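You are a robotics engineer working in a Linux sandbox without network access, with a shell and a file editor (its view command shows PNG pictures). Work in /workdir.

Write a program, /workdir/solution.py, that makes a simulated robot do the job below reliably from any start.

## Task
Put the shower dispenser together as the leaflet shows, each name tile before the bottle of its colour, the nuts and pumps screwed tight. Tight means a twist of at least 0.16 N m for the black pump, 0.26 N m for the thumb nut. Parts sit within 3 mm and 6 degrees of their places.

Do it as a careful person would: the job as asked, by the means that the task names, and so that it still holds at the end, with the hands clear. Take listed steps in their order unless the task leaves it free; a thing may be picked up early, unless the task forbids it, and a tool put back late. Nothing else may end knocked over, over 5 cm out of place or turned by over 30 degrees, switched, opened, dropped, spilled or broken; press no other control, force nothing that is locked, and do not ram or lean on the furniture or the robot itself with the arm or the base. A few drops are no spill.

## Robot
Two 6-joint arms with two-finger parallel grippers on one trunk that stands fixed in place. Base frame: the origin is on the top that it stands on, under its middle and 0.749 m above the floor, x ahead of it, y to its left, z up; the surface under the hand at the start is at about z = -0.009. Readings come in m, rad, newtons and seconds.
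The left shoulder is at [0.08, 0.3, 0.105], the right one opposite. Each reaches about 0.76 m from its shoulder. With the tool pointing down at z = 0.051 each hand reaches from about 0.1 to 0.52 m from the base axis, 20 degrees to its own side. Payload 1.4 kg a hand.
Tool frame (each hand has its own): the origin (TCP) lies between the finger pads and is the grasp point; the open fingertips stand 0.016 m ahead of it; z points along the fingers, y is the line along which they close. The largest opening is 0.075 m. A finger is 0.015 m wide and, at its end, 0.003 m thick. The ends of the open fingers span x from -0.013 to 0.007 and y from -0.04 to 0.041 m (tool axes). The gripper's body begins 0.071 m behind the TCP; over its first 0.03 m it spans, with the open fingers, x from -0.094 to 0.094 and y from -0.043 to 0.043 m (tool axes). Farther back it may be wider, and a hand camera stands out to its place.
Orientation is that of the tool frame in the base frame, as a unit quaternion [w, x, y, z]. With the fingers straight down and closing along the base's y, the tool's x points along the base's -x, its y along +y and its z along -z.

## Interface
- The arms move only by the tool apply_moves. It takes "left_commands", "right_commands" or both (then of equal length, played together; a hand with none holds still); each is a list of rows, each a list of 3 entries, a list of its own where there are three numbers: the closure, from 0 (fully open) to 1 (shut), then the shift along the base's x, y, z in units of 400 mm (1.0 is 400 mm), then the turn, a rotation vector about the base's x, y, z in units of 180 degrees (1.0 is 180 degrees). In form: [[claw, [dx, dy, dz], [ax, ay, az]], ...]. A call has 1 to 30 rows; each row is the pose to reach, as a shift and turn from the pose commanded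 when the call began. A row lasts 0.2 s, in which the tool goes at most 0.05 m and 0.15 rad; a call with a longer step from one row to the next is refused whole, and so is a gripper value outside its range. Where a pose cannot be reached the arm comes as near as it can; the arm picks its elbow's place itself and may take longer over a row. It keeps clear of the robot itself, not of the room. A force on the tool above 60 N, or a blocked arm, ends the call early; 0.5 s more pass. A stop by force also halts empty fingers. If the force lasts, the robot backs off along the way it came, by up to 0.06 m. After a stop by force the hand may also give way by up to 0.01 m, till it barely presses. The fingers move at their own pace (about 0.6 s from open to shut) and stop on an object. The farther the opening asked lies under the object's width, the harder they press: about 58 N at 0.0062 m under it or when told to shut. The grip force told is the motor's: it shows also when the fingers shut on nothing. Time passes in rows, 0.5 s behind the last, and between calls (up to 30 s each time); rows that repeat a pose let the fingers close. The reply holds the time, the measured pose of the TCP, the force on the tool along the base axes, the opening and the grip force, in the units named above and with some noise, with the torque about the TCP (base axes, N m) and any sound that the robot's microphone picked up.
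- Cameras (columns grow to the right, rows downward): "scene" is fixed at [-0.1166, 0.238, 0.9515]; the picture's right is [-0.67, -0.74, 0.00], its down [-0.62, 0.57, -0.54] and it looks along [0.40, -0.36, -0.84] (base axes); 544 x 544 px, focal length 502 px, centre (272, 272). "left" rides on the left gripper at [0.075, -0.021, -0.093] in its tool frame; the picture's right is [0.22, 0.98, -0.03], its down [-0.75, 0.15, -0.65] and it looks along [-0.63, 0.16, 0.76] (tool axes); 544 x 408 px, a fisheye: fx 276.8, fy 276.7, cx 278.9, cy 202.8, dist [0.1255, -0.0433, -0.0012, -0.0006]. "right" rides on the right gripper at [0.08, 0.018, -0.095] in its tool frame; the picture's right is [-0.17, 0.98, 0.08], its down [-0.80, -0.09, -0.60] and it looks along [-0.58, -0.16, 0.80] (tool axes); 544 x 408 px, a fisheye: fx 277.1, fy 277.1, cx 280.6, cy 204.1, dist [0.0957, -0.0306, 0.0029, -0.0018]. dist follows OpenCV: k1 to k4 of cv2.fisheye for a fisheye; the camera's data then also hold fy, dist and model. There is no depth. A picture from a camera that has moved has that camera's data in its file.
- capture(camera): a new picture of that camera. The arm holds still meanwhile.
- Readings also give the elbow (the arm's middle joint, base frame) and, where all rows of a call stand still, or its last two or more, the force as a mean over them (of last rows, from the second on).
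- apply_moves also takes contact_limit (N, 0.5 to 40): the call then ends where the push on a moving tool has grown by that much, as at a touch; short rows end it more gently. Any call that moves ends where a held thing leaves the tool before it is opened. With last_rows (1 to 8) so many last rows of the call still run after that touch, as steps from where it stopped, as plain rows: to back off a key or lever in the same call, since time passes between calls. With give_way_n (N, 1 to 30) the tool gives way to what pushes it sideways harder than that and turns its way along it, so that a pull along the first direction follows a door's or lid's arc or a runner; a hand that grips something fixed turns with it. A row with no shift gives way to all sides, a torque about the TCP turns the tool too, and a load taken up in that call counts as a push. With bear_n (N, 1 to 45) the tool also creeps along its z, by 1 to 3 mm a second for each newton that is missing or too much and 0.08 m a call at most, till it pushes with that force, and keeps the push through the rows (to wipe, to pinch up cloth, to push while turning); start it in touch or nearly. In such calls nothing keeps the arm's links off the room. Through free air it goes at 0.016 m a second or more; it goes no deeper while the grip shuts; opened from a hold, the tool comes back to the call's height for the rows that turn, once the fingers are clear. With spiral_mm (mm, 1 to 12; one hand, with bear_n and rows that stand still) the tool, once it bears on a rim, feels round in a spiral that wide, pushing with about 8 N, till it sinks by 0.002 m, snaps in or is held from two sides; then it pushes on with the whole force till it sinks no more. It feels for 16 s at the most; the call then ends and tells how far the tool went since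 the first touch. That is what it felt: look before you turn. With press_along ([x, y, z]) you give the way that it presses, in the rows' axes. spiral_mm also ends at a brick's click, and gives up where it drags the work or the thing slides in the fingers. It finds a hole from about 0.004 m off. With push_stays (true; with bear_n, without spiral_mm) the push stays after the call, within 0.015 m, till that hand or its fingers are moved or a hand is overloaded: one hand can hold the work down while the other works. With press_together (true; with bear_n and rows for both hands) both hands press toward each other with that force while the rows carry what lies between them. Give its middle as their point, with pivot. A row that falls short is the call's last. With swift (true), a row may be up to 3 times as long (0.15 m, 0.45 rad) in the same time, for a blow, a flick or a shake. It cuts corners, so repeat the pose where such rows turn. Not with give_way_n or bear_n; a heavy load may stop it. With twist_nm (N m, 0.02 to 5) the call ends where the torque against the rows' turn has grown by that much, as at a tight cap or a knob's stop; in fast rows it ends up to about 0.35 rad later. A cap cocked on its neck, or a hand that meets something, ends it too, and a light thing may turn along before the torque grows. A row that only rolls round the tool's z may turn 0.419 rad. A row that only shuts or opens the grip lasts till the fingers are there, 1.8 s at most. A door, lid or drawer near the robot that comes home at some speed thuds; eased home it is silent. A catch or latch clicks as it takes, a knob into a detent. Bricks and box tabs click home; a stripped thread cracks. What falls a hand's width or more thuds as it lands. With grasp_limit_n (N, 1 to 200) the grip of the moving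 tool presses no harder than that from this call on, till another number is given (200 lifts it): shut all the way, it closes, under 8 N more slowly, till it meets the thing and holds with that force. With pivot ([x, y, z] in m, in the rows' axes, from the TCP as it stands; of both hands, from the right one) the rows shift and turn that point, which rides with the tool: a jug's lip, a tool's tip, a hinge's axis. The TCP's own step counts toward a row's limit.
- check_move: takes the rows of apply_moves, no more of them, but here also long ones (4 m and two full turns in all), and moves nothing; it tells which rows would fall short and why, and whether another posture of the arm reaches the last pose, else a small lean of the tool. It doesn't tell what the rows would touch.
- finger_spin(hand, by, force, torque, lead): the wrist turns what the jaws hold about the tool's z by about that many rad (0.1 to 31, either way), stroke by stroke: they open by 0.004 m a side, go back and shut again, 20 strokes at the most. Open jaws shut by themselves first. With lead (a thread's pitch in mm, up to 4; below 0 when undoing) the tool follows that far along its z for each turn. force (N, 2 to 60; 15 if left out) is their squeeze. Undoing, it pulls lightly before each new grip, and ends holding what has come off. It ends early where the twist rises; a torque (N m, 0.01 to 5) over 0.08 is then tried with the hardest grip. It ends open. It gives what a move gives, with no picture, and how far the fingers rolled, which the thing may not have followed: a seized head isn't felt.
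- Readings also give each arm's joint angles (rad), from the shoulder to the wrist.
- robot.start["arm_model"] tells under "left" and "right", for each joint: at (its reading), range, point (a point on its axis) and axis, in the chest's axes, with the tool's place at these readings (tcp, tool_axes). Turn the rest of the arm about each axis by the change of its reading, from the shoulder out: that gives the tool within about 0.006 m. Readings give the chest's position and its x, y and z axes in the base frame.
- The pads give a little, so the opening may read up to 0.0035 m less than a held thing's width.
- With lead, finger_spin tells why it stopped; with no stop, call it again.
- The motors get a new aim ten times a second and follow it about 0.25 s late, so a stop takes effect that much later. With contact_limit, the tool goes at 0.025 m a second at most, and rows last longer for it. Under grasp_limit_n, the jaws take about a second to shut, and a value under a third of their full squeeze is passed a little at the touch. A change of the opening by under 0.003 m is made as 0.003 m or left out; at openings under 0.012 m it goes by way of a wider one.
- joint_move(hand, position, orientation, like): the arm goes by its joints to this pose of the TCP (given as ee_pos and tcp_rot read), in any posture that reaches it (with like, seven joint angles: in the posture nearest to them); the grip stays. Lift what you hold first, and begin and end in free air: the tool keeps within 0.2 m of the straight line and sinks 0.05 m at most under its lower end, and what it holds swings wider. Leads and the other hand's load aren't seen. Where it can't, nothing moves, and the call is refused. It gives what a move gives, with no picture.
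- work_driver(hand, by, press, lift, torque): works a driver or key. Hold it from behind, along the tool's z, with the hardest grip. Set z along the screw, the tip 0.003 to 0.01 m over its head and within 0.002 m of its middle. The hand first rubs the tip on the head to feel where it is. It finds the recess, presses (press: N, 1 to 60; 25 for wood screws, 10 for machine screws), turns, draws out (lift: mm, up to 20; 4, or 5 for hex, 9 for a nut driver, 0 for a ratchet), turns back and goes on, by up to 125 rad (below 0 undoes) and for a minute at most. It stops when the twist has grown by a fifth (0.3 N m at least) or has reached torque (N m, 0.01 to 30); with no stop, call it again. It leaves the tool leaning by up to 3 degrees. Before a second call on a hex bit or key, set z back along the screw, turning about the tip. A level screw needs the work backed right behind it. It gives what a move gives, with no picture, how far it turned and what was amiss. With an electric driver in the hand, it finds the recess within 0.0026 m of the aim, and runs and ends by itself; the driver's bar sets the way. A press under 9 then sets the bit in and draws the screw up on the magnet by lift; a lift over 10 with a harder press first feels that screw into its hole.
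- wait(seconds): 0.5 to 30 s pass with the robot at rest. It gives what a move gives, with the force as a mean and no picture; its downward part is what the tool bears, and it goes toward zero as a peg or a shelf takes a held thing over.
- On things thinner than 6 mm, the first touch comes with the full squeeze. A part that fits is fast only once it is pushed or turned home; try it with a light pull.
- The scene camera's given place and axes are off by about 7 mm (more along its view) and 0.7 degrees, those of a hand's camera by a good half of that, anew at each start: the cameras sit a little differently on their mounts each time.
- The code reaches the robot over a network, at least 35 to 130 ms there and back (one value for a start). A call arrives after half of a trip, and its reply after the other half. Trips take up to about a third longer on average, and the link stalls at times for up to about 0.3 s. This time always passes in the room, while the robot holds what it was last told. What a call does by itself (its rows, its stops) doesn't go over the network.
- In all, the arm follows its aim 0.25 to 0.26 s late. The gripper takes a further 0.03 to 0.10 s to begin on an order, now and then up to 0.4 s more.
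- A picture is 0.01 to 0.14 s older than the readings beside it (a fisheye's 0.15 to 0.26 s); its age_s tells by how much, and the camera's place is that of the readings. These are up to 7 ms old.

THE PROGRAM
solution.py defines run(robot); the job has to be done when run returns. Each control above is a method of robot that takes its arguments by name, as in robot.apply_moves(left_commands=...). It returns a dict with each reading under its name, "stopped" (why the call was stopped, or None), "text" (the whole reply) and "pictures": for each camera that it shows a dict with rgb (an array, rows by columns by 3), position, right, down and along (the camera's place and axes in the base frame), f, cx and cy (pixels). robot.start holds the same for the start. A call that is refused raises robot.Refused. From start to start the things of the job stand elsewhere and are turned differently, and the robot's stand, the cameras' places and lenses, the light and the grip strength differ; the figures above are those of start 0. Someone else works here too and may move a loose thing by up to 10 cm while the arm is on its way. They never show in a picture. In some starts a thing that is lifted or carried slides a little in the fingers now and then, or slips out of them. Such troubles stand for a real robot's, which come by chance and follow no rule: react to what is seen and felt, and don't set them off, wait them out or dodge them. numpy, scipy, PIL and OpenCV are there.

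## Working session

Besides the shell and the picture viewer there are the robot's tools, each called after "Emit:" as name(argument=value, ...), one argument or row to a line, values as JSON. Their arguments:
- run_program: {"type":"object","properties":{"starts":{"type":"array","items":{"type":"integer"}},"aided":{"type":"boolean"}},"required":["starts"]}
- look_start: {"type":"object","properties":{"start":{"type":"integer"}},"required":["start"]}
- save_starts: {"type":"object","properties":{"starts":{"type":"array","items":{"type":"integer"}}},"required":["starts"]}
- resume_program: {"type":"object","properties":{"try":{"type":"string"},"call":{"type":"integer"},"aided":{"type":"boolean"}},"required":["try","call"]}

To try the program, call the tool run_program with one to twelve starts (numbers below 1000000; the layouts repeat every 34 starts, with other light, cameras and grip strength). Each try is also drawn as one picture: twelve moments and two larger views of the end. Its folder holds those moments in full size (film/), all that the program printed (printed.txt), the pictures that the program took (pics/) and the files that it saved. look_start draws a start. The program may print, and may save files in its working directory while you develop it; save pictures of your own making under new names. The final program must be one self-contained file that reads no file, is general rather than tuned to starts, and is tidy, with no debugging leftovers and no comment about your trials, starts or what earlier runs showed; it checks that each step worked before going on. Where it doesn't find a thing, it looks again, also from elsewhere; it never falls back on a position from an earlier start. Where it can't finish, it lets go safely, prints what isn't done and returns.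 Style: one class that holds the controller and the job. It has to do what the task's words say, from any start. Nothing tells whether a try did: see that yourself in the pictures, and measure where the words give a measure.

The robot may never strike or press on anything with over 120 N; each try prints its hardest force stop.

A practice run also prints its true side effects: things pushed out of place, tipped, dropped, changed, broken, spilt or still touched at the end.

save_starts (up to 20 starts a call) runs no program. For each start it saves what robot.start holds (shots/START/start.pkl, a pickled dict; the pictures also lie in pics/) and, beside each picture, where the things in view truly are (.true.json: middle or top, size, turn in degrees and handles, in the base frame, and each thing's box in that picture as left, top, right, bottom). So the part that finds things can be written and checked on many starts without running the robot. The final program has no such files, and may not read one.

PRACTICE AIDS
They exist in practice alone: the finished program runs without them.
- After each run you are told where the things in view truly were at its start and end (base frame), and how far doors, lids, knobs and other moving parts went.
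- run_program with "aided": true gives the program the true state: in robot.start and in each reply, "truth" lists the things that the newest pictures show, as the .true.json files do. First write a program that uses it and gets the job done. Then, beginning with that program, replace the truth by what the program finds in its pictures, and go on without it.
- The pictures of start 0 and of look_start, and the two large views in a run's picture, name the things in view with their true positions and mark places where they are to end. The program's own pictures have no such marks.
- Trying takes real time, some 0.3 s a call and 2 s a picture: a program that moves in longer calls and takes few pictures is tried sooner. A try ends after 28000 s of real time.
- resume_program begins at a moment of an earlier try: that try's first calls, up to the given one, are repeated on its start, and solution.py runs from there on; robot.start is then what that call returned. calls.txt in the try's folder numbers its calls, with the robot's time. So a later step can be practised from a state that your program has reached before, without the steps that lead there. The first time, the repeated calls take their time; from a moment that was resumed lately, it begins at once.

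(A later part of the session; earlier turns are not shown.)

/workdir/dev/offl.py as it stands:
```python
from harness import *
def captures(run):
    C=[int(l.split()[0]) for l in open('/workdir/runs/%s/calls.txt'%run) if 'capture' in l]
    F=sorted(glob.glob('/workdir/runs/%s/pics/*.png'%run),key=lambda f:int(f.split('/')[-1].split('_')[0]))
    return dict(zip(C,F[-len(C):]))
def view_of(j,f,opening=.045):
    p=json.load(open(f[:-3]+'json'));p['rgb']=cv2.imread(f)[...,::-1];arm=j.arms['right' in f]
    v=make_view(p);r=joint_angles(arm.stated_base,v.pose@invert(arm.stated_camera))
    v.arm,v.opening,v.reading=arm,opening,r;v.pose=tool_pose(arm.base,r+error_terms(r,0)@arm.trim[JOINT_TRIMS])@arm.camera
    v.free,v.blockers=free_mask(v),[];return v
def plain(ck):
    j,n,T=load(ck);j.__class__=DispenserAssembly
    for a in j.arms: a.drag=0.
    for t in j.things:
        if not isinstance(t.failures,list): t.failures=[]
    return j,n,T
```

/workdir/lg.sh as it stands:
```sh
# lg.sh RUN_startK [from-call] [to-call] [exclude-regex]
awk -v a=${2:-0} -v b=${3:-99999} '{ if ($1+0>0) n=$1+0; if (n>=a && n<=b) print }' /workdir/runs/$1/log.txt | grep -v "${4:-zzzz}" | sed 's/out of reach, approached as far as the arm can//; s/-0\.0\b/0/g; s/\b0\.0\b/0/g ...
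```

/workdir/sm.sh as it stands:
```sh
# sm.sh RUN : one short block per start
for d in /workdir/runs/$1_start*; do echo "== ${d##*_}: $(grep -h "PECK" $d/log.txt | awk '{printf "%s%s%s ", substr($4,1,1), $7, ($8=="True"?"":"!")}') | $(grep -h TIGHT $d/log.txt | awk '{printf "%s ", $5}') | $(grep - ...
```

```bash
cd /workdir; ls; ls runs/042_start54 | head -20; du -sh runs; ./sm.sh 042
```

```text
build.py
data
dev
lay.py
lg.sh
m.py
pics
runs
shots
sm.sh
solution.py
src
start0
v
z.py
calls.txt
ck_0113_stock.pkl
ck_0132_take.pkl
ck_0164_take.pkl
ck_0196_take.pkl
ck_0255_take.pkl
ck_0265_mishap.pkl
ck_0341_search.pkl
ck_0347_take.pkl
ck_0414_search.pkl
ck_0420_take.pkl
ck_0667_take.pkl
ck_0913_take.pkl
ck_1123_take.pkl
ck_1297_take.pkl
ck_1315_take.pkl
ck_1548_take.pkl
ck_1690_take.pkl
ck_1711_take.pkl
ck_1795_take.pkl
5.5G	runs
== start47: b1 b1 b1 b1 b1 n2 n2 p1 p1 p1 p1 p1 p1 t3 t4 t5  | 6.46 5.12 2.24 2.27 2.25  | t3709 258 {}
== start48: b1 b1 b1 b1 b1 n1 n4 p1 p1 p1 p1 p1 p2 t2 t1 t1  | 6.78 6.75 2.43 2.43 2.43  | t3495 232 {}
365 t772 SEARCH nut 3 missing 1 -> 0
== start49: b1 b1 b1 b1 b1 n1 n1 p1 p2 p1 p2 p1 p1 t8! t1 t1 t2  | 5.57 5.57 2.16 2.16 2.16  | t3439 229 {}
1483 t3205 RETRY tile
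== start50: b1 b1 b1 b1 b1 n1 n4 p1 p1 p1 p2 p1 p1 t1 t1 t1  | 6.37 6.40 2.00 1.99 1.99  | t3348 269 {}
== start51: b1 b1 b1 b1 b1 n1 n3 p1 p1 p1 p1 p1 p1 t1 t1 t1  | 5.18 5.22 1.78 1.80 1.79  | t3060 232 {}
== start52: b1 b1 b1 b1 b1 n1 n1 p1 p3 p1 p1 p1 p2 t2 t2 t3  | 4.80 5.03 1.89 1.90 1.88  | t3271 224 {}
1057 t2328 MISHAP pump a pose is out of reach @ advance screw stroke take glide follow send
== start53: b1 b1 b1 b1 b1 n1 n1 p1 p4 p1 p1 p1 p1 t1 t1 t1  | 7.32 7.26 2.14 2.14 2.13  | t3431 236 {}
1192 t2569 MISHAP pump the wrist can't turn the pump from here @ advance screw stroke
== start54: b1 b1 b2 b1 b1 n1 n1 p1 p6 p1 p1 p1 p3 t8 t5 t1  | 6.28 5.37 2.36 2.35 2.36  | t3749 283 {}
   MOVED bar rest (0.173, 0.202, -0.001) [0.124, 0.199, -0.001] call 263
   #263 apply_moves stopped in row 6 (left hand): the held thing left the tool; the commanded pose is now the measured one
265 t560 MISHAP bar stopped in row 6 (left hand): the held thing left the tool; the commanded pose is now the measured one @ advance fit tra
341 t687 SEARCH bar 32 missing 1 -> 0
414 t835 SEARCH nut 3 missing 1 -> 0
== start55: b1 b1 b1 b1 b2 n1 n3 p1 p2 p1 p1 p1 p1 t1 t1 t3  | 6.72 6.71 2.20 2.20 2.19  | t3811 244 {}
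341 t691 MISHAP nut the nut is not where it was @ advance take
355 t722 SEARCH nut 3 missing 1 -> 0
   #369 apply_moves stopped in row 10 (right hand): the held thing left the tool; the commanded pose is now the measured one
371 t752 MISHAP nut stopped in row 10 (right hand): the held thing left the tool; the commanded pose is now the measured one @ advance fit t
759 t1490 SEARCH nut 36 missing 1 -> 0
854 t1681 SEARCH nut 36 missing 1 -> 0
   MOVED dispenser stand (0.301, 0.103, 0.06) [0.296, 0.104, 0.06] call 1534
== start56: b1 b2 b1 b1 b1 n1 n3 p1 p2 p1 p8 p1 p2 t1 t1 t1  | 5.60 5.54 1.72 1.71 1.72  | t3286 221 {}
542 t1134 MISHAP nut the nut is not in the fingers as it should be @ advance screw stroke take check_grip
== start60: b1 b1 b1 b1 b1 n2 n2 p1 p2 p1 p1 p1 p2 t1 t1 t1  | 5.68 5.70 1.99 1.98 1.98  | t3405 240 {}
   #305 apply_moves stopped in row 7 (right hand): the held thing left the tool; the commanded pose is now the measured one
307 t667 MISHAP bar stopped in row 7 (right hand): the held thing left the tool; the commanded pose is now the measured one @ advance glide 
385 t807 SEARCH bar 32 missing 1 -> 0
== start67: b1 b1 b1 b1 b1 n1 n1 p1 p1 p1 p2 p1 p1 t1 t1 t1  | 5.96 5.95 1.84 1.84 1.84  | t3195 256 {}
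```

```bash
cd /workdir; ./lg.sh 042_start54 225 420 | cut -c1-200 | head -70; echo; ./lg.sh 042_start60 280 440 | cut -c1-200 | head -50
```

```text
229 t496 stand1 0.75 n94 [-0.1 0.7 0.1 | 0 0 0.4] z 0.7
229 t496 stand1 0.73 n317 [-0.5 1.2 0.7 | 0.1 0.1 -0.2] z 1.4
229 t496 held 0.75 [0 0 0.3 | 0 -0.1 -0.1]
229 t496 OVER kin 29.5 [0.3 0 29.1 | 0.1 0 -0.2] teal bottle (0 -1) foot 36 yaw -1 tilt 1
235 t505 settle 6 [-1.6 -0.1 5.4 | 0.3 0.6 -0.2] -> [-0.6 0.2 -0.9 | 0.5 0.7 0.9]
240 t511 stand1 0.74 n94 [-0.2 0.1 -0.2 | 0 0 0] z 0.6
240 t511 stand1 0.76 n271 [-0.4 1.2 0.8 | 0.2 0.1 -0.1] z 1.4
240 t511 held 0.70 [-0.4 0.3 0.1 | -0.2 -0.4 0.1]
240 t511 OVER kin 8.9 [0 0.8 9.0 | -1.3 0.8 0.8] teal bottle (1 1) foot 15 yaw 0 tilt 2
240 t511 PECK bottle mouth 19.8 2 True
249 t530 stand2 0.70 n760 [0 0.6 -0.1 | -0.2 -0.1 -0.1] z 0.5
249 t530 SEATED teal bottle (-1 -1) foot 8 yaw -1 tilt 0 want foot 8
255 t543 refit3 bar 0.77 [0.8 0.5 0.8 | 0.3 0 -0.2] true off 5 tilt 0/0
255 t543 refit3 bar 0.78 [-0.1 0 0.1 | 0.1 0.1 0] true off 5 tilt 0/0
255 t543 TAKE bar left cost 9.1 lean -0 w38 [0.18  0.199 0.014] 
258 t548 refit1 bar 0.71 [0.6 -2.0 0.5 | 0 0 -0.2] true off 6 tilt 0/0
259 t550 settle 1 [-1.7 2.5 0.9 | -0.1 0 0.2] -> [0.2 -0.7 0.1 | -0.6 -0.4 -0.3]
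260 t552 settle 0 [-0.2 -0.6 0.9 | -0.2 0 0.1] -> [-0.2 -0.6 0.9 | -0.2 0 0.1]
261 t553 width 37.0 of 37.6
   MOVED bar rest (0.173, 0.202, -0.001) [0.124, 0.199, -0.001] call 263
   #263 apply_moves stopped in row 6 (left hand): the held thing left the tool; the commanded pose is now the measured one
265 t560 MISHAP bar stopped in row 6 (left hand): the held thing left the tool; the commanded pose is now the measured one @ advance fit travel follow
275 t575 stand4 0.75 n1472 [0.6 -0.3 0.9 | 0.3 0.2 -0.1] z 1.4
341 t687 SEARCH bar 32 missing 1 -> 0
347 t704 refit3 bar 0.67 [-0.1 1.2 -3.1 | 0.2 0.2 -0.3] true off 5 tilt 178/1
347 t704 refit3 bar 0.68 [-0.1 0 -0.2 | 0 0.1 0.1] true off 4 tilt 178/1
347 t704 TAKE bar left cost 35.5 lean -0 w38 [0.17  0.131 0.   ] 
351 t714 refit1 bar 0.68 [1.1 -2.1 2.0 | 0 0 0.1] true off 6 tilt 178/1
351 t714 settle 0 [0.1 0.3 -1.4 | -0.4 -0.2 -0.4] -> [0.1 0.3 -1.4 | -0.4 -0.2 -0.4]
355 t720 settle 3 [0.8 -1.6 1.2 | -0.3 -0.2 -0.2] -> [-0.4 0 -0.8 | 0.5 0.2 -0.3]
356 t722 width 37.2 of 37.6
363 t739 stand1 0.71 n144 [-0.6 0.8 -0.5 | -0.2 -0.1 -0.3] z 0.9
363 t739 stand1 0.76 n299 [1.7 0.1 0.1 | 0 0.2 0.1] z 1.0
363 t739 held 0.76 [0.2 1.2 -0.2 | 0.3 -0.3 0.3]
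363 t739 OVER kin 36.6 [1.5 -1.8 37.3 | 0.2 0.5 -0.3] locking bar (1 -1) foot 149 yaw -1 tilt 178
363 t739 settle 0 [-1.4 -1.1 4.7 | 0.7 1.1 -0.3] -> [-1.4 -1.1 4.7 | 0.7 1.1 -0.3]
365 t739 stand1 0.68 n149 [0 0 0.1 | 0 0 -0.1] z 1.0
365 t739 stand1 0.76 n303 [1.5 0.1 0.5 | 0 0.4 0] z 1.5
365 t739 held 0.76 [-0.3 0.1 0.4 | 0.4 0 0]
365 t739 OVER kin 37.3 [1.2 -1.8 36.8 | 0.6 0.5 -0.3] locking bar (1 -1) foot 149 yaw -1 tilt 178
368 t745 settle 3 [-1.6 -0.8 6.6 | 0.5 0.2 -0.3] -> [-0.1 -0.1 1.8 | 0.9 0.9 -0.1]
372 t749 stand1 0.72 n193 [0.5 0.3 -0.3 | 0 -0.2 -0.1] z 0.7
372 t749 stand1 0.79 n313 [1.3 0 0.2 | 0 0.4 -0.1] z 0.9
372 t749 held 0.79 [0 -0.1 -0.1 | -0.1 0.1 0]
372 t749 OVER kin 14.1 [0.2 1.3 14.5 | -2.0 0.4 -0.2] locking bar (0 2) foot 126 yaw -1 tilt 179
372 t749 PECK bar mouth 25.8 1 True
378 t763 stand1 0.71 n193 [-0.1 -0.1 0.1 | 0 0 -0.1] z 0.8
378 t763 stand1 0.80 n365 [-1.2 0 0.3 | 0 0.4 0.1] z 1.0
378 t763 held 0.76 [0 -0.1 0 | 0.4 -0.1 0.1]
378 t763 OVER kin 14.5 [0.1 1.3 14.4 | -1.6 0.5 -0.3] locking bar (0 2) foot 126 yaw -1 tilt 179
386 t775 settle 8 [1.5 -0.5 -5.2 | 1.0 2.2 -0.3] -> [-0.2 -0.3 1.1 | 0.8 0.6 -0.1]
390 t779 stand1 0.72 n212 [-0.3 0 -0.2 | 0 0.1 -0.1] z 0.6
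390 t779 stand1 0.78 n348 [-1.5 0.4 0.4 | 0.1 0.3 0.2] z 1.0
390 t779 held 0.76 [0.3 0.1 -0.3 | 0.3 -0.1 -0.1]
390 t779 OVER kin 3.1 [0.3 1.1 3.6 | -1.4 0.6 0] locking bar (0 2) foot 115 yaw -1 tilt 179
390 t779 PECK bar mouth 15.9 1 True
400 t798 stand2 0.63 n892 [-0.1 -0.6 0.3 | 0.1 0.1 0] z 0.9
400 t798 SEATED locking bar (-1 0) foot 113 yaw -1 tilt 180 want foot 113
407 t817 refit3 nut 0.52 [1.2 1.7 0.5 | 0 0 2.5] true off 5 tilt 0/0
407 t817 refit3 nut 0.54 [-0.1 0.4 0.4 | 0.1 0 3.6] true off 4 tilt 0/0
414 t835 refit3 nut 0.01 [0.5 -4.5 0 | 0 0 0] true off 50 tilt 0/0
414 t835 refit3 nut 0.01 [-0.7 -0.1 -0.2 | 0 0 0] true off 50 tilt 0/0
414 t835 refit3 nut 0.74 [0.8 0.3 0.6 | 0 -0.1 -4.4] true off 3 tilt 0/0
414 t835 refit3 nut 0.06 [1.7 1.4 0.1 | 0 0 0] true off 96 tilt 0/0
414 t835 refit3 nut 0.11 [-1.5 0.4 0.1 | 0 0 0] true off 127 tilt 0/0
414 t835 refit3 nut 0.08 [1.2 -0.7 1.1 | 0 0 0] true off 115 tilt 0/0
414 t835 refit3 nut 0.02 [-0.1 2.0 -0.6 | 0 0 0] true off 98 tilt 0/0
414 t835 refit3 nut 0.03 [-1.9 -2.1 0.1 | 0 0 -0.1] true off 16 tilt 0/0
414 t835 refit3 nut 0.03 [-1.3 2.6 0.2 | 0 0 0] true off 136 tilt 0/0
414 t835 refit3 nut 0.07 [0 1.4 -1.2 | 0 0 0] true off 163 tilt 0/0

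282 t618 stand1 0.81 n378 [-1.1 0.8 -0.2 | 0 0.1 0.1] z 0.8
282 t618 stand1 0.73 n317 [1.4 0.3 -0.9 | 0 -0.1 0.4] z -0.1
282 t618 held 0.65 [-0.2 0.1 -0.2 | 0.1 -0.4 0.2]
282 t618 OVER kin 9.5 [-0.4 0.2 10.0 | -1.1 0.5 0.2] cream bottle (0 2) foot 17 yaw 181 tilt 1
282 t618 PECK bottle mouth 18.9 1 True
291 t637 stand2 0.76 n669 [0.9 0.6 0 | 0.1 -0.1 0] z 0.8
291 t637 SEATED cream bottle (-1 0) foot 8 yaw 180 tilt 0 want foot 8
298 t650 refit3 bar 0.67 [0.1 -0.1 -1.7 | 0 0.1 -0.1] true off 5 tilt 0/0
298 t650 refit3 bar 0.68 [-0.2 0.1 -0.3 | 0.1 0.2 0] true off 5 tilt 0/0
298 t650 TAKE bar right cost 8.4 lean -0 w36 [ 0.208 -0.279  0.012] 
302 t660 refit1 bar 0.78 [1.1 0.2 1.9 | 0 0 0.4] true off 4 tilt 0/0
302 t660 settle 0 [-0.3 0.1 -2.5 | 0.2 -0.1 -0.2] -> [-0.3 0.1 -2.5 | 0.2 -0.1 -0.2]
303 t663 settle 0 [1.0 0.2 2.0 | 0.1 -0.4 0] -> [1.0 0.2 2.0 | 0.1 -0.4 0]
304 t664 width 35.1 of 35.8
   #305 apply_moves stopped in row 7 (right hand): the held thing left the tool; the commanded pose is now the measured one
307 t667 MISHAP bar stopped in row 7 (right hand): the held thing left the tool; the commanded pose is now the measured one @ advance glide follow sen
317 t685 stand4 0.71 n1726 [0.2 -0.5 0 | 0 -0.1 -0.1] z 0.8
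385 t807 SEARCH bar 32 missing 1 -> 0
391 t824 refit3 bar 0.69 [-0.8 -0.1 -0.3 | 0 0.2 0] true off 6 tilt 0/0
391 t824 refit3 bar 0.70 [0 0 0.1 | 0 0.5 0] true off 6 tilt 0/1
391 t824 TAKE bar right cost 8.4 lean -0 w36 [ 0.212 -0.279  0.014] 
394 t829 refit1 bar 0.78 [1.9 0.3 0 | 0 0 0] true off 4 tilt 0/1
394 t829 settle 0 [-1.2 -1.0 -0.2 | -0.1 -0.3 0.1] -> [-1.2 -1.0 -0.2 | -0.1 -0.3 0.1]
395 t832 settle 0 [0.6 0.4 0.1 | -0.1 -0.4 0] -> [0.6 0.4 0.1 | -0.1 -0.4 0]
396 t832 width 35.3 of 35.8
403 t851 stand1 0.73 n176 [-0.6 -0.2 -0.4 | -0.2 0 0.2] z 0.4
403 t851 stand1 0.73 n236 [0.4 0.1 0.4 | 0.1 0.1 0] z 0.8
403 t851 held 0.80 [-0.7 0.4 0 | 0 -0.1 0]
403 t851 OVER kin 36.1 [-1.0 0.1 36.5 | 0.2 0.2 -0.2] locking bar (-1 0) foot 144 yaw 0 tilt 0
404 t853 settle 1 [0.7 1.1 5.2 | 0 1.3 -0.2] -> [0.6 0.1 0.9 | -0.6 2.3 0.4]
406 t853 stand1 0.70 n178 [0.1 0.6 0.2 | 0 -0.1 0] z 0.6
406 t853 stand1 0.71 n230 [0 0.7 1.5 | 0.3 0.1 0.1] z 2.0
406 t853 held 0.79 [-0.2 -0.1 0.3 | 0 0.1 0]
406 t853 OVER kin 32.2 [-0.1 -0.2 31.7 | -0.8 -0.4 0.4] locking bar (-0 0) foot 139 yaw 1 tilt 1
415 t866 settle 9 [0.1 0.1 3.0 | -0.6 1.7 0.4] -> [-0.4 -0.3 0.9 | -0.7 2.3 -0.2]
419 t870 stand1 0.77 n224 [-0.4 0.4 0.8 | 0.1 -0.1 0] z 1.4
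419 t870 stand1 0.77 n250 [0.3 0.4 -0.7 | 0.1 0.3 0.1] z 0.7
419 t870 held 0.76 [0.2 0.1 -0.4 | 0.2 -0.3 -0.1]
419 t870 OVER kin 12.4 [0 0.8 11.9 | -3.3 -0.2 -0.1] locking bar (-0 1) foot 118 yaw 0 tilt 4
419 t870 PECK bar mouth 24.5 1 True
424 t883 stand1 0.73 n223 [-0.1 0.7 -0.1 | 0 0 -0.1] z 1.3
424 t883 stand1 0.76 n236 [-0.3 0.8 0.2 | 0.1 0.2 0.1] z 1.6
424 t883 held 0.78 [0 0 0 | -0.4 0.1 0]
424 t883 OVER kin 11.9 [0.1 0.8 12.0 | -3.7 -0.2 -0.2] locking bar (-0 1) foot 118 yaw 0 tilt 4
433 t896 settle 9 [1.1 0.1 -6.7 | -0.8 4.4 -0.2] -> [0.3 0 0.8 | -0.6 2.9 -0.1]
437 t900 stand1 0.70 n227 [-0.3 0.4 -0.3 | -0.1 0 -0.1] z 1.0
437 t900 stand1 0.72 n235 [-0.1 0.7 0.4 | 0.2 0.3 0.2] z 1.4
437 t900 held 0.79 [-0.1 0 0 | -0.2 -0.1 0]
437 t900 OVER kin 3.4 [-0.1 1.0 3.8 | -4.1 0 0.1] locking bar (-0 1) foot 110 yaw 0 tilt 4
437 t900 PECK bar mouth 15.1 1 True
```

```bash
cd /workdir; cat lg.sh sm.sh; sed -n 255,266p runs/042_start54/calls.txt | cut -c1-250; ls dev; cat dev/ed.py
```

```text
# lg.sh RUN_startK [from-call] [to-call] [exclude-regex]
awk -v a=${2:-0} -v b=${3:-99999} '{ if ($1+0>0) n=$1+0; if (n>=a && n<=b) print }' /workdir/runs/$1/log.txt | grep -v "${4:-zzzz}" | sed 's/out of reach, approached as far as the arm can//; s/-0\.0\b/0/g; s/\b0\.0\b/0/g' | cut -c1-150
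# sm.sh RUN : one short block per start
for d in /workdir/runs/$1_start*; do echo "== ${d##*_}: $(grep -h "PECK" $d/log.txt | awk '{printf "%s%s%s ", substr($4,1,1), $7, ($8=="True"?"":"!")}') | $(grep -h TIGHT $d/log.txt | awk '{printf "%s ", $5}') | $(grep -h END $d/log.txt | cut -d' ' -f2,5-)"; grep -h "RETRY\|MISHAP\|MOVED\|GIVEUP\|UNSEATED\|SEARCH\|heard\|stopped" $d/log.txt | cut -c1-140 | head -${2:-8}; done
255 542.7 s capture
256 543.9 s apply_moves
257 548.2 s apply_moves
258 548.3 s capture
259 549.7 s apply_moves
260 551.9 s apply_moves
261 553.4 s apply_moves
262 555.4 s apply_moves
263 558.1 s apply_moves
264 558.9 s joint_move
265 559.6 s joint_move
266 561.0 s apply_moves
__pycache__
a.txt
b.txt
ba1.py
ba2.py
ba3.py
ba4.py
cam.py
core.py
e.py
ed.py
ex.py
exp.py
fing.pkl
g1.py
g2.py
harness.py
kin.py
map.pkl
meas0.py
meas1.py
meas2.py
mont.py
offl.py
plot.py
prep.py
sol.py
sol_old.py
t_b12.py
t_ba5.py
t_ba6.py
t_bias.py
t_boss.py
t_cal.py
t_ck.py
t_col.py
t_collar.py
t_conf.py
t_det.py
t_det2.py
t_det3.py
t_det4.py
t_det5.py
t_dims.py
t_fing.py
t_fing2.py
t_flat.py
t_guard.py
t_guard2.py
t_guard3.py
t_h.py
t_hem.py
t_hold.py
t_jump.py
t_last.py
t_leaf.py
t_map.py
t_map2.py
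t_map3.py
t_neck.py
t_nut.py
t_o.py
t_p3.py
t_pk.py
t_plan.py
t_plan2.py
t_pulse.py
t_pulse2.py
t_pump.py
t_pump2.py
t_pump3.py
t_pump4.py
t_pumps.py
t_q.py
t_rs.py
t_self.py
t_settle.py
t_sl.py
t_srch.py
t_surv.py
t_surv2.py
t_tile.py
t_tile2.py
t_tile3.py
t_tube.py
t_ud.py
t_ud2.py
t_why.py
t_why2.py
t_x.py
t_yaw.py
t_yaw2.py
worlds.py
def sub(f,a,b):
    f='/workdir/src/'+f+'.py' if '/' not in f else f
    s=open(f).read();assert s.count(a)==1,(f,a,s.count(a));open(f,'w').write(s.replace(a,b))
def meth(f,name,new):
    """replace a method or function by new text"""
    import re
    f='/workdir/src/'+f+'.py' if '/' not in f else f
    s=open(f).read();m=re.search(r'^( *)def %s\('%name,s,re.M);assert m,name
    e=re.search(r'^ {0,%d}\S'%len(m.group(1)),s[m.end():].split('\n',1)[1],re.M)
    end=len(s) if not e else s.index('\n',m.end())+1+e.start()
    old=s[m.start():end];tail=old[len(old.rstrip('\n')):]
    open(f,'w').write(s[:m.start()]+(new.strip('\n')+tail if new else '')+s[end:])
```

```bash
cd /workdir; for s in 47 49 54; do echo == $s; grep -n "TAKE tile" runs/042_start$s/log.txt | cut -c1-120; done; ./lg.sh 042_start49 1380 1520 "stand1\|settle\|held" | head -50
```

```text
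== 47
716:1451 t3202 TAKE tile right cost 3.2 lean -46 w46 [0.383 0.162 0.006] 
748:1525 t3324 TAKE tile right cost 3.2 lean -46 w46 [0.393 0.088 0.006] 
785:1614 t3482 TAKE tile left cost 8.6 lean -25 w46 [0.375 0.236 0.006] spot [0.321 0.116]
794:1633 t3523 TAKE tile right cost 4.0 lean -46 w46 [0.319 0.116 0.   ] 
== 49
731:1376 t3037 TAKE tile left cost 3.0 lean -46 w50 [0.334 0.331 0.006] 
800:1512 t3254 TAKE tile left cost 5.1 lean -53 w50 [0.301 0.257 0.006] 
819:1545 t3320 TAKE tile left cost 7.2 lean -15 w50 [0.271 0.182 0.006] spot [0.491 0.225]
828:1565 t3364 TAKE tile left cost 2.7 lean -46 w50 [0.492 0.226 0.   ] 
== 54
772:1548 t3267 TAKE tile left cost 3.9 lean -46 w46 [0.148 0.498 0.006] 
829:1690 t3491 TAKE tile left cost 10.5 lean -15 w46 [0.143 0.424 0.006] spot [ 0.207 -0.   ]
838:1711 t3541 TAKE tile left cost 5.6 lean -35 w46 [ 0.207 -0.     0.   ] 
880:1795 t3678 TAKE tile left cost 13.5 lean -15 w6 [0.153 0.572 0.005] 
1380 t3051 refit1 tile 0.67 [1.0 -0.8 -0.2 | 0 0 0] true off 4 tilt 0/0
1383 t3056 width 48.8 of 49.7
1389 t3068 OVER kin 27.1 [-0.4 -3.1 26.1 | -1.4 0.5 0.2] orange tile (-1 -2) foot 43 yaw 0 tilt 1
1392 t3071 OVER kin 21.2 [1.4 0.5 22.1 | -1.2 0.6 0.7] orange tile (0 2) foot 39 yaw 1 tilt 1
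1407 t3092 OVER kin 21.5 [0.5 0.7 21.1 | -0.2 -0.3 0.1] orange tile (-1 2) foot 38 yaw 0 tilt 2
1414 t3102 OVER kin 19.8 [-1.1 -0.5 19.6 | -0.5 0.1 0.3] orange tile (-1 1) foot 37 yaw 0 tilt 2
1429 t3124 OVER kin 20.8 [-0.7 0.9 21.3 | 0.3 0.2 -0.1] orange tile (-2 2) foot 38 yaw 0 tilt 2
1436 t3134 OVER kin 20.7 [0.1 -0.6 20.5 | -0.5 0.1 -0.1] orange tile (-0 1) foot 37 yaw 0 tilt 2
1445 t3147 OVER kin 21.7 [-0.2 0.6 21.4 | 0.3 0.1 0.2] orange tile (-1 1) foot 38 yaw 0 tilt 2
1460 t3168 OVER kin 21.5 [0.9 -0.3 21.2 | -0.2 0.4 -0.3] orange tile (-0 1) foot 38 yaw -1 tilt 2
1473 t3187 OVER kin 23.6 [1.6 1.0 23.4 | 0.3 -0.1 -0.2] orange tile (0 2) foot 40 yaw -1 tilt 2
1483 t3205 PECK tile mouth 13.0 8 False
1483 t3205 RETRY tile
1487 t3210 OVER kin 21.8 [0.6 0.9 21.7 | -0.2 -0.1 0] orange tile (-0 1) foot 39 yaw 0 tilt 2
1489 t3210 OVER kin 21.7 [0.6 0.9 21.7 | -0.5 -0.1 -0.4] orange tile (-0 1) foot 39 yaw 0 tilt 2
1502 t3229 OVER kin 5.7 [0.7 -0.3 6.2 | -2.0 0.7 0] orange tile (-0 1) foot 23 yaw 0 tilt 2
1502 t3229 PECK tile mouth 13.0 1 True
1512 t3254 stand2 0.70 n494 [-0.4 -1.0 -1.0 | 0.2 -0.1 0.3] z -0.4
1512 t3254 SEATED orange tile (-0 1) foot 18 yaw 0 tilt 0 want foot 17
1512 t3254 TAKE tile left cost 5.1 lean -53 w50 [0.301 0.257 0.006] 
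1516 t3269 refit1 tile 0.56 [1.0 -0.5 -0.1 | 0 0 0] true off 5 tilt 0/0
1518 t3272 width 48.5 of 49.7
```

```bash
cd /workdir; ./lg.sh 042_start54 1540 1800 "stand1\|settle\|held" | head -60;  ./lg.sh 042_start47 1500 1800 "stand1\|settle\|held\|refit" | head -50
```

```text
1542 t3250 refit3 tile 0.60 [-0.2 -0.9 0 | 0 0 -0.7] true off 5 tilt 0/1
1542 t3250 refit3 tile 0.61 [0.2 0.1 0 | 0 -0.2 0.2] true off 5 tilt 0/1
1548 t3267 refit3 tile 0.48 [0.6 0.4 0 | 0 0 0] true off 5 tilt 0/0
1548 t3267 refit3 tile 0.48 [0.3 0.2 0 | -0.1 -0.1 -0.2] true off 5 tilt 0/0
1548 t3267 TAKE tile left cost 3.9 lean -46 w46 [0.148 0.498 0.006] 
1552 t3281 refit1 tile 0.65 [0.8 1.4 0.1 | 0 0 0] true off 5 tilt 0/0
1554 t3285 width 44.7 of 45.6
1560 t3299 OVER kin 26.1 [-0.4 -1.1 25.0 | -0.7 0.4 1.4] orange tile (-0 1) foot 40 yaw 0 tilt 0
1563 t3301 OVER kin 19.6 [-0.7 3.3 19.6 | -1.7 0.3 -0.5] orange tile (-2 5) foot 35 yaw -2 tilt 0
1578 t3322 OVER kin 22.8 [-1.6 0.7 23.3 | -0.3 0.4 0.6] orange tile (-2 2) foot 38 yaw -2 tilt 2
1593 t3343 OVER kin 22.2 [1.5 -1.4 22.5 | -0.9 -0.3 0.6] orange tile (1 -0) foot 37 yaw -1 tilt 2
1608 t3364 OVER kin 21.9 [0.2 -0.7 20.7 | 0.7 -0.3 -1.4] orange tile (0 -1) foot 36 yaw -2 tilt 2
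1623 t3385 OVER kin 22.2 [-0.1 -0.1 23.1 | -0.2 0.1 0.7] orange tile (0 0) foot 38 yaw -1 tilt 2
1638 t3407 OVER kin 22.8 [-0.4 -0.3 22.4 | 0 0.2 0.5] orange tile (0 0) foot 37 yaw -1 tilt 2
1653 t3428 OVER kin 23.0 [-0.6 0.6 22.8 | 0.3 0.2 0.5] orange tile (0 0) foot 37 yaw -2 tilt 3
1668 t3449 OVER kin 22.0 [-0.1 -0.1 22.6 | 0.1 0.2 -0.1] orange tile (0 -1) foot 37 yaw -2 tilt 3
1681 t3466 OVER kin 2.4 [0.4 -1.5 2.0 | -2.2 -2.6 1.7] orange tile (0 -1) foot 16 yaw -1 tilt 2
1681 t3466 PECK tile mouth 11.9 8 True
1690 t3491 stand2 0.66 n272 [-1.6 -1.6 -0.5 | 0 -0.1 0] z 0.8
1690 t3491 SEATED orange tile (0 -1) foot 16 yaw 0 tilt 0 want foot 16
1690 t3491 TAKE tile left cost 10.5 lean -15 w46 [0.143 0.424 0.006] spot [ 0.207 -0.   ]
1693 t3501 refit1 tile 0.66 [0.2 1.8 -0.2 | 0 0 0] true off 5 tilt 0/0
1697 t3508 width 44.7 of 45.6
1711 t3541 refit3 tile 0.49 [0.5 -0.1 0 | 0 -0.1 -1.0] true off 6 tilt 0/0
1711 t3541 refit3 tile 0.50 [0 0.1 0 | 0.2 -0.2 0.1] true off 6 tilt 0/0
1711 t3541 TAKE tile left cost 5.6 lean -35 w46 [ 0.207 -0.     0.   ] 
1715 t3552 refit1 tile 0.76 [1.7 -1.3 -0.1 | 0 0 0] true off 8 tilt 0/0
1718 t3557 width 44.7 of 45.6
1724 t3570 OVER kin 24.8 [-1.5 -0.9 25.5 | -0.7 0 -0.1] teal tile (-0 -0) foot 41 yaw 0 tilt 0
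1727 t3572 OVER kin 19.4 [1.5 2.5 20.3 | -1.1 0.2 2.1] teal tile (3 4) foot 35 yaw 0 tilt 0
1742 t3594 OVER kin 23.5 [0.1 0.8 23.1 | -0.2 0 0.2] teal tile (1 2) foot 38 yaw -2 tilt 1
1757 t3615 OVER kin 20.9 [0 -1.6 19.9 | 0.1 -0.4 -1.5] teal tile (1 -1) foot 35 yaw -2 tilt 1
1765 t3626 OVER kin 21.2 [0.6 -0.7 21.5 | 0.4 0.1 -1.2] teal tile (1 0) foot 37 yaw -1 tilt 1
1773 t3637 OVER kin 21.2 [-0.3 -0.6 21.4 | -0.5 -0.1 0.3] teal tile (0 -0) foot 36 yaw 0 tilt 1
1786 t3654 OVER kin 0.6 [-0.1 -1.6 0.7 | -4.6 0.4 0.8] teal tile (1 1) foot 16 yaw 1 tilt 3
1786 t3654 PECK tile mouth 11.9 5 True
1795 t3678 stand2 0.57 n374 [-1.0 0.3 0 | 0 0.2 -0.1] z 0.9
1795 t3678 SEATED teal tile (1 1) foot 16 yaw 0 tilt 0 want foot 16
1795 t3678 TAKE tile left cost 13.5 lean -15 w6 [0.153 0.572 0.005] 
1799 t3691 refit1 tile 0.53 [-0.2 3.2 0.3 | 0 0 0] true off 4 tilt 0/1
1500 t3278 OVER kin 22.7 [-2.2 1.2 22.7 | -0.3 0.6 0.3] orange tile (-2 0) foot 38 yaw 180 tilt 3
1515 t3300 OVER kin 3.7 [-0.3 -0.7 3.9 | -1.7 -0.3 -0.6] orange tile (1 -1) foot 20 yaw 179 tilt 2
1515 t3300 PECK tile mouth 12.1 3 True
1525 t3324 stand2 0.78 n232 [-1.6 -2.1 0.2 | -0.2 -0.2 0.3] z 0.2
1525 t3324 SEATED orange tile (-1 0) foot 17 yaw 180 tilt 0 want foot 16
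1525 t3324 TAKE tile right cost 3.2 lean -46 w46 [0.393 0.088 0.006] 
1535 t3345 width 45.4 of 46.2
1541 t3359 OVER kin 24.1 [1.7 -1.3 25.0 | -1.8 -0.5 -0.1] cream tile (2 -1) foot 41 yaw 180 tilt 1
1545 t3363 OVER kin 20.3 [-2.3 1.4 20.0 | -2.6 0.2 -0.5] cream tile (-2 2) foot 36 yaw 180 tilt 1
1560 t3385 OVER kin 22.4 [-0.7 1.8 23.0 | -0.6 0.4 -0.3] cream tile (0 1) foot 39 yaw 180 tilt 4
1575 t3407 OVER kin 23.3 [-1.5 1.3 22.8 | 0 0.5 0.1] cream tile (-1 0) foot 39 yaw 180 tilt 4
1590 t3429 OVER kin 22.3 [-0.6 0.4 21.9 | -0.5 0.2 0.2] cream tile (0 -1) foot 38 yaw 180 tilt 4
1604 t3449 OVER kin 3.3 [0.1 -0.6 3.5 | -1.9 -1.3 -0.4] cream tile (0 -1) foot 19 yaw 179 tilt 3
1604 t3449 PECK tile mouth 12.1 4 True
1614 t3482 stand2 0.60 n420 [-1.3 -0.5 -0.3 | -0.2 0.1 0.1] z -0.2
1614 t3482 SEATED cream tile (0 0) foot 17 yaw 180 tilt 0 want foot 16
1614 t3482 TAKE tile left cost 8.6 lean -25 w46 [0.375 0.236 0.006] spot [0.321 0.116]
1621 t3500 width 45.4 of 46.2
1633 t3523 TAKE tile right cost 4.0 lean -46 w46 [0.319 0.116 0.   ] 
1644 t3549 width 45.4 of 46.2
1650 t3564 OVER kin 26.5 [-0.2 0.7 26.8 | -1.4 1.0 0] teal tile (1 1) foot 43 yaw 180 tilt 1
1654 t3567 OVER kin 22.9 [-3.8 4.4 23.5 | -2.3 1.5 0.8] teal tile (-3 5) foot 39 yaw 180 tilt 1
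1669 t3589 OVER kin 23.5 [-1.6 1.3 23.5 | -0.7 0.2 -0.7] teal tile (-1 1) foot 39 yaw 179 tilt 3
1684 t3611 OVER kin 23.0 [-1.9 1.5 22.6 | -0.2 0.5 -0.1] teal tile (-1 1) foot 38 yaw 180 tilt 3
1699 t3633 OVER kin 24.1 [-1.8 1.8 24.5 | 0.4 0.6 -0.4] teal tile (-1 1) foot 40 yaw 180 tilt 4
1714 t3655 OVER kin 23.3 [0.3 -0.3 23.2 | 0.2 0.5 0] teal tile (1 -1) foot 39 yaw 180 tilt 4
1727 t3673 OVER kin 5.7 [-0.1 -0.2 5.0 | -1.4 -2.5 1.9] teal tile (-0 0) foot 20 yaw 181 tilt 3
1727 t3673 PECK tile mouth 12.1 5 True
1738 t3703 stand2 0.61 n466 [-1.1 -1.3 -0.7 | -0.4 0 0] z -0.1
1738 t3703 SEATED teal tile (1 1) foot 17 yaw 180 tilt 0 want foot 16
1739 t3709 END cpu 258 {}
```

```bash
cd /workdir; cat dev/t_sl.py; cd dev; python t_sl.py 2>&1 | tail -40
```

```text
import glob,re,numpy as np,collections
D=collections.defaultdict(list);N=collections.Counter()
for f in sorted(glob.glob('/workdir/runs/0[34][7-90-9]_start*/log.txt')):
    run=f.split('/')[3]
    if run[:3]<'037': continue
    kind=None
    for l in open(f):
        w=l.split()
        if len(w)>3 and w[2]=='TAKE': kind=w[3];lean=w[8];N[kind]+=1;drop=False
        elif len(w)>3 and w[2]=='take': kind=None
        elif 'DROP' in l: drop=True
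        elif kind and len(w)>3 and w[2]=='held':
            v=np.array(re.sub(r'[\[\]|]',' ',l[l.index('['):]).split(),float)
            if np.linalg.norm(v[:3])>4.5 or abs(v[4])>5: D[kind].append('%s#%s L%s(%.0f,%.0f,%.0f°)'%(run[1:3]+'/'+run[9:],w[0],lean,v[0],v[2],v[4]))
        elif kind and 'MISHAP' in l and ('not in the fingers' in l or 'left the tool' in l) and not drop and 'take check' not in l: D[kind].append('%s#%s L%s OUT'%(run[1:3]+'/'+run[9:],w[0],lean))
for k in D: print(k,N[k],' '.join(D[k]))
nut 176 37/16#332 L-10 OUT 38/5#313 L10(4,0,14°) 41/1#861 L-10 OUT 41/1#970 L-10(-2,-5,0°) 42/55#371 L10 OUT
bottle 201 37/4#252 L-0(3,4,3°) 38/13#162 L-10(9,-1,8°) 38/13#176 L-10(-5,-4,-1°) 38/16#207 L-0(9,8,4°) 38/16#293 L-0(-2,6,0°) 39/14#223 L-30(0,5,-2°) 39/19#177 L-10(-2,12,-2°) 39/21#270 L-10(-0,5,-1°) 39/4#175 L-20(0,6,-2°) 40/23#212 L-40(12,14,-2°) 40/25#176 L-10(0,6,-1°) 40/25#207 L-10(0,12,-1°) 40/31#215 L-40(6,5,-1°) 41/13#214 L-10(4,-3,0°) 42/54#210 L-10(1,6,-1°) 42/67#190 L-20(8,17,1°) 42/67#258 L-20(6,4,1°)
pump 230 37/4#637 L-70(7,2,-5°) 38/11#1619 L-70(0,-4,8°) 40/30#1223 L-80(-1,-2,10°) 42/51#971 L-88(1,3,-10°) 42/67#842 L-88(-2,6,-2°)
tile 225 38/1#1384 L35(-6,11,3°) 38/10#1480 L-45(-7,-6,1°) 38/13#1703 L-35(6,-4,13°) 38/2#1568 L-35(4,-3,10°) 38/2#1589 L-45(-5,-5,2°) 38/5#1495 L-35(5,-4,13°) 38/6#1539 L25(-7,-3,-12°) 38/6#1572 L25(-6,8,0°) 38/9#1656 L-45 OUT 40/32#1579 L-15(-5,-0,-0°)
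bar 83 39/14#343 L-0 OUT 39/21#349 L-10(1,-0,5°) 41/10#419 L30(-1,-1,-5°) 41/13#343 L10 OUT 42/54#265 L-0 OUT 42/60#307 L-0 OUT
```

```bash
cd /workdir; ls -la runs/039_start14/ runs/041_start13 runs/041_start17 runs/041_start5 runs/041_start9 runs/041_start8 | grep -v "o_0" | cut -c24- | head -120; cat dev/t_srch.py dev/t_ud.py dev/core.py dev/worlds.py
```

```text
ent     4096 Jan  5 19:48 .
ent     4096 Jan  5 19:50 ..
ent    19337 Jan  1  1970 calls.txt
ent   730304 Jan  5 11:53 ck_0112_stock.pkl
ent   730778 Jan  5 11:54 ck_0130_take.pkl
ent   731380 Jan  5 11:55 ck_0171_take.pkl
ent   731527 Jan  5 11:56 ck_0210_take.pkl
ent  3409138 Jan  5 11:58 ck_0258_search.pkl
ent 33430700 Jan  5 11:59 ck_0327_search.pkl
ent   731616 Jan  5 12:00 ck_0333_take.pkl
ent   729504 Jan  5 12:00 ck_0343_mishap.pkl
ent 30658744 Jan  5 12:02 ck_0422_search.pkl
ent 39742196 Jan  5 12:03 ck_0445_search.pkl
ent   684428 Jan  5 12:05 ck_0515_mishap.pkl
ent 30659119 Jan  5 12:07 ck_0591_search.pkl
ent 39742720 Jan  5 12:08 ck_0613_search.pkl
ent   684377 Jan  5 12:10 ck_0683_mishap.pkl
ent 30658942 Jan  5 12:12 ck_0760_search.pkl
ent 39742388 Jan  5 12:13 ck_0782_search.pkl
ent   684374 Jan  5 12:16 ck_0856_mishap.pkl
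ent   682153 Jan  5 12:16 ck_0857_end.pkl
ent  1104314 Jan  1  1970 film.png
ent     8287 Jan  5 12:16 log.txt
ent      285 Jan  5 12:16 printed.txt
ent    31695 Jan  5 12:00 pulses.pkl
ent      297 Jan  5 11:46 solution.py



ent     4096 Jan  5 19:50 .
ent     4096 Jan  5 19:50 ..
ent    21314 Jan  1  1970 calls.txt
ent   732646 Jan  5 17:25 ck_0119_stock.pkl
ent   733260 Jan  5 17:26 ck_0158_take.pkl
ent   734473 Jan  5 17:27 ck_0179_take.pkl
ent   733578 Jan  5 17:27 ck_0195_take.pkl
ent   735303 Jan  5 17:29 ck_0236_take.pkl
ent   735766 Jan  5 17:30 ck_0293_take.pkl
ent   735615 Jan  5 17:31 ck_0334_take.pkl
ent   733540 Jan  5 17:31 ck_0343_mishap.pkl
ent 32479306 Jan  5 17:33 ck_0426_search.pkl
ent   688599 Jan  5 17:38 ck_0543_mishap.pkl
ent 32479505 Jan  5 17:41 ck_0623_search.pkl
ent   688662 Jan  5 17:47 ck_0741_mishap.pkl
ent 32479876 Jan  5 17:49 ck_0822_search.pkl
ent   688341 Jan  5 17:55 ck_0938_mishap.pkl
ent   686380 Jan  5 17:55 ck_0939_end.pkl
ent  1054084 Jan  1  1970 film.png
ent     9806 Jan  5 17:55 log.txt
ent      285 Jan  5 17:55 printed.txt
ent    44008 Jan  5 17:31 pulses.pkl
ent      304 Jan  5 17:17 solution.py



ent     4096 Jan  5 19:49 .
ent     4096 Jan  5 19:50 ..
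ent    20544 Jan  1  1970 calls.txt
ent   732910 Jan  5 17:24 ck_0112_stock.pkl
ent   733453 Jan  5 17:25 ck_0150_take.pkl
ent   732458 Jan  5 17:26 ck_0171_take.pkl
ent   734934 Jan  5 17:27 ck_0210_take.pkl
ent   734860 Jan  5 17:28 ck_0249_take.pkl
ent   735102 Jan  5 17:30 ck_0295_take.pkl
ent   735803 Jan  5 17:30 ck_0313_mishap.pkl
ent 31570532 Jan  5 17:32 ck_0396_search.pkl
ent   687558 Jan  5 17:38 ck_0518_mishap.pkl
ent 31570729 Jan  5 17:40 ck_0599_search.pkl
ent   687692 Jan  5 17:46 ck_0713_mishap.pkl
ent 31570731 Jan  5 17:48 ck_0792_search.pkl
ent   687989 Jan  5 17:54 ck_0905_mishap.pkl
ent   685754 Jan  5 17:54 ck_0906_end.pkl
ent  1063628 Jan  1  1970 film.png
ent     8453 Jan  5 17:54 log.txt
ent      226 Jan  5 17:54 printed.txt
ent    36482 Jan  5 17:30 pulses.pkl
ent      304 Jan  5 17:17 solution.py



ent     4096 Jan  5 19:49 .
ent     4096 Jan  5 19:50 ..
ent    11892 Jan  1  1970 calls.txt
ent   732908 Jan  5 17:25 ck_0120_stock.pkl
ent   733426 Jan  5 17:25 ck_0138_take.pkl
ent   733716 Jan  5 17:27 ck_0179_take.pkl
ent   734117 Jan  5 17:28 ck_0238_take.pkl
ent   734526 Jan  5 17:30 ck_0287_take.pkl
ent   732156 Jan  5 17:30 ck_0306_mishap.pkl
ent 31614453 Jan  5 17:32 ck_0390_search.pkl
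ent   731885 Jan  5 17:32 ck_0397_take.pkl
ent   731975 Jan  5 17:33 ck_0412_mishap.pkl
ent   732057 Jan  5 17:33 ck_0427_take.pkl
ent   732313 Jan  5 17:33 ck_0442_mishap.pkl
ent   732224 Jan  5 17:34 ck_0456_take.pkl
ent   732480 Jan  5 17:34 ck_0471_mishap.pkl
ent   732380 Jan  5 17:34 ck_0485_take.pkl
ent   732475 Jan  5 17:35 ck_0499_mishap.pkl
ent   732546 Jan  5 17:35 ck_0513_take.pkl
ent   732809 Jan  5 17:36 ck_0528_mishap.pkl
ent   732929 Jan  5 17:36 ck_0529_end.pkl
ent  1030299 Jan  1  1970 film.png
ent    10533 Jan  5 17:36 log.txt
ent      363 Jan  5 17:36 printed.txt
ent    70090 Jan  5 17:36 pulses.pkl
ent      304 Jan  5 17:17 solution.py



ent     4096 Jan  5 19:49 .
ent     4096 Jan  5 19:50 ..
ent     9749 Jan  1  1970 calls.txt
ent   732917 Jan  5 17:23 ck_0112_stock.pkl
ent   733391 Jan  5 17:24 ck_0130_take.pkl
ent   733574 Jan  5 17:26 ck_0176_take.pkl
ent   734045 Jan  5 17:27 ck_0210_take.pkl
ent   734142 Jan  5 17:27 ck_0231_take.pkl
ent   734452 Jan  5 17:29 ck_0278_take.pkl
from offl import *
def case(run,kind,which=0,near=None):
    F=[f for f in sorted(glob.glob('/workdir/runs/%s/ck_*search*'%run))];out=[]
    for f in F:
        j,n,T=plain(f.split('runs/')[1]);l=[l for l in open('/workdir/runs/%s/log.txt'%run) if l.startswith('%d '%n) and 'SEARCH' in l][0]
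        if kind in l and len(j.extra)>20:
            if which==0:
                if l.strip().endswith('0'): j.things=j.things[:-1]
                return j,j.extra,list(T.values())
            which-=1
if __name__=='__main__':
  ims=[]
  for run,kind,c in(('039_start22','tile',(.404,.093,.003)),('039_start15','tile',(.171,.141,.003)),('039_start14','bar',(.284,-.226,.027)),('039_start3','nut',(.287,-.121,.036))):
    j,V,T=case(run,kind);th=make_thing('nut',shift(*c))
    for v in (best_views(V,th,j.things,4)*4)[:4]:
        p=project(v,np.array(c));r=(.15 if kind=='bar' else .05)*277/length(v.pose[:3,3]-c);ims.append(overlay(v,[],300,box_=(p-r,p+r)))
    print(run,len(best_views(V,th,j.things,40)))
  mont(ims,4,'/workdir/v/a.jpg',['']*len(ims),1)
from t_srch import *
def chain(j,kind):
    for i in range(5):
        t=time.time();m=min((j.plan(p,s) for p,s in j.choices(kind)),key=lambda m:m.cost)
        T=m.part.pose@m.grip
        print('  ',m.arm.name,'cost %.1f lean %.0f'%(m.cost,np.arctan2(m.grip[2,0],-m.grip[2,2])/DEG),'tool z',T[2,2].round(2),'y',T[2,1].round(2),None if m.spot is None else (m.spot[:3,3],m.spot[2,:3],(m.spot@m.grip)[2,1:3]),'%.0fs'%(time.time()-t))
        if m.spot is None: break
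        m.part.pose=m.spot
        if m.spot[2,2]<-.2: a=unit(np.cross(m.spot[:3,2],Z));m.part.pose=nudge(m.spot,np.r_[0,0,-.004,a*16*DEG])
j,n,T=plain('039_start15/ck_0574_take.pkl');p=j.extra.part;p.shape=make_thing('nut',None,j.scale).shape;p.failures=[]
p.pose=p.pose@shift(z=2*p.shape.solids[0,2])@turn('x',np.pi);print(p.pose)
chain(j,'nut')
for run,kind,w in ():
    j,V,T=case(run,kind,w);j.search(V,kind,2,True);print(run,j.things[-1].pose[:3,3]);chain(j,kind)
import os
os.environ.setdefault('OPENBLAS_NUM_THREADS','1')
import glob,pickle,sys,time,json
sys.path.insert(0,'/workdir/dev')
from sol import *
import sol
from mont import mont
cv2.setNumThreads(1)
np.set_printoptions(precision=3,suppress=True,linewidth=170)
def gam(im,g=.7): return (255*(im/255.)**g).astype(np.uint8)
def overlay(view,items,size=400,pad=12,blockers=(),box_=None):
    tr=[outline(view,s,p,blockers) for s,p in items]
    P=np.vstack([t.pixels for t in tr]+[np.zeros((0,2))])
    if box_ is not None: lo,hi=np.array(box_[0],float),np.array(box_[1],float)
    elif len(P)<2: lo,hi=np.zeros(2),np.array([544.,408])
    else: lo,hi=P.min(0)-pad,P.max(0)+pad
    k=size/max(hi-lo);c=(lo+hi)/2
    M=np.array([[k,0,size/2-k*c[0]],[0,k,size/2-k*c[1]]])
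    im=gam(cv2.warpAffine(np.ascontiguousarray(view.rgb[...,::-1]),M,(size,size),flags=cv2.INTER_CUBIC))
    for t in tr:
        for p,a in zip(t.pixels,agreement(t)): cv2.circle(im,tuple(np.round((k*p+M[:,2])*4).astype(int)),5,(0,int(255*a),int(255*(1-a))),-1,cv2.LINE_AA,2)
    return im
KEY={'stand':'stand','pump holder':'pump holder','tile holder':'tile holder','bar':'locking','bottle':'bottle','tile':'name tile','pump':'black pump','nut':'nut'}
def report(j,T,V=None):
    o=[]
    for k in STOCK:
        TT=[t for t in T if KEY[k] in t['name']];s=k+':'
        for th in j.all_of(k):
            if not TT: s+=' ?';continue
            t=min(TT,key=lambda t:length(centre_of(th)[:2]-t['centre'][:2]));s+=' %.0f'%(1e3*length(centre_of(th)[:2]-t['centre'][:2]))
            if V: s+='(%.2f)'%j.refit(V,th)
            if k in('bottle','tile') and not j.missing(k) and ('teal','cream','orange')[sum(x.redness<th.redness for x in j.all_of(k))] not in t['name']: s+='COLOUR!'
        o.append(s+' MISSING'*j.missing(k))
    return ' '.join(o)
from harness import *
def path(n,tag='stock'):
    n={7:41}.get(n,n)
    F=sorted(glob.glob('/workdir/runs/0[23][1289]_start%d/ck_*%s*'%(n,tag)));return F[-1] if F else None
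def fresh(j):
    for a in j.arms:
        a.drag=0.;a.trail=[]
    fx=robot_fixtures(j.arms);T=[]
    for t in j.things:
        if t.kind=='robot': continue
        if t.kind in STOCK or t.kind=='bar rest': t.shape=make_thing(t.kind,None,j.scale).shape
        for k,v in vars(make_thing(t.kind,None)).items():
            if not hasattr(t,k): setattr(t,k,v)
        t.failures=[];T.append(t)
    j.things=fx+T
    return j
class Quiet:
    n=0;clock=0;T={}
    def log(s,*a): pass
def world(n,tag='stock'):
    j,_,T=pickle.load(open(path(n,tag),'rb'));j.__class__=DispenserAssembly;fresh(j)
    for a in j.arms: a.q=PARKED.copy();a.tool=tool_pose(a.base,a.q)
    return j,list(T.values())
if __name__=='__main__':
    for n in range(34):
        j,T=world(n);H=[t for t in T if 'pump holder' in t['name']][0];S=invert(shift(*H['centre'][:2],H['foot_top_z'][0])@turn('z',H['yaw']*DEG))
        print(n,'H%d'%H['tilt'],' '.join('(%.0f %.0f z%.0f-%.0f t%d)'%(*apply(S,np.array([t['centre']]))[0,:2]*1e3,*(np.array(t['foot_top_z'])-H['foot_top_z'][0])*1e3,t['tilt']) for t in T if 'black pump' in t['name']))
```

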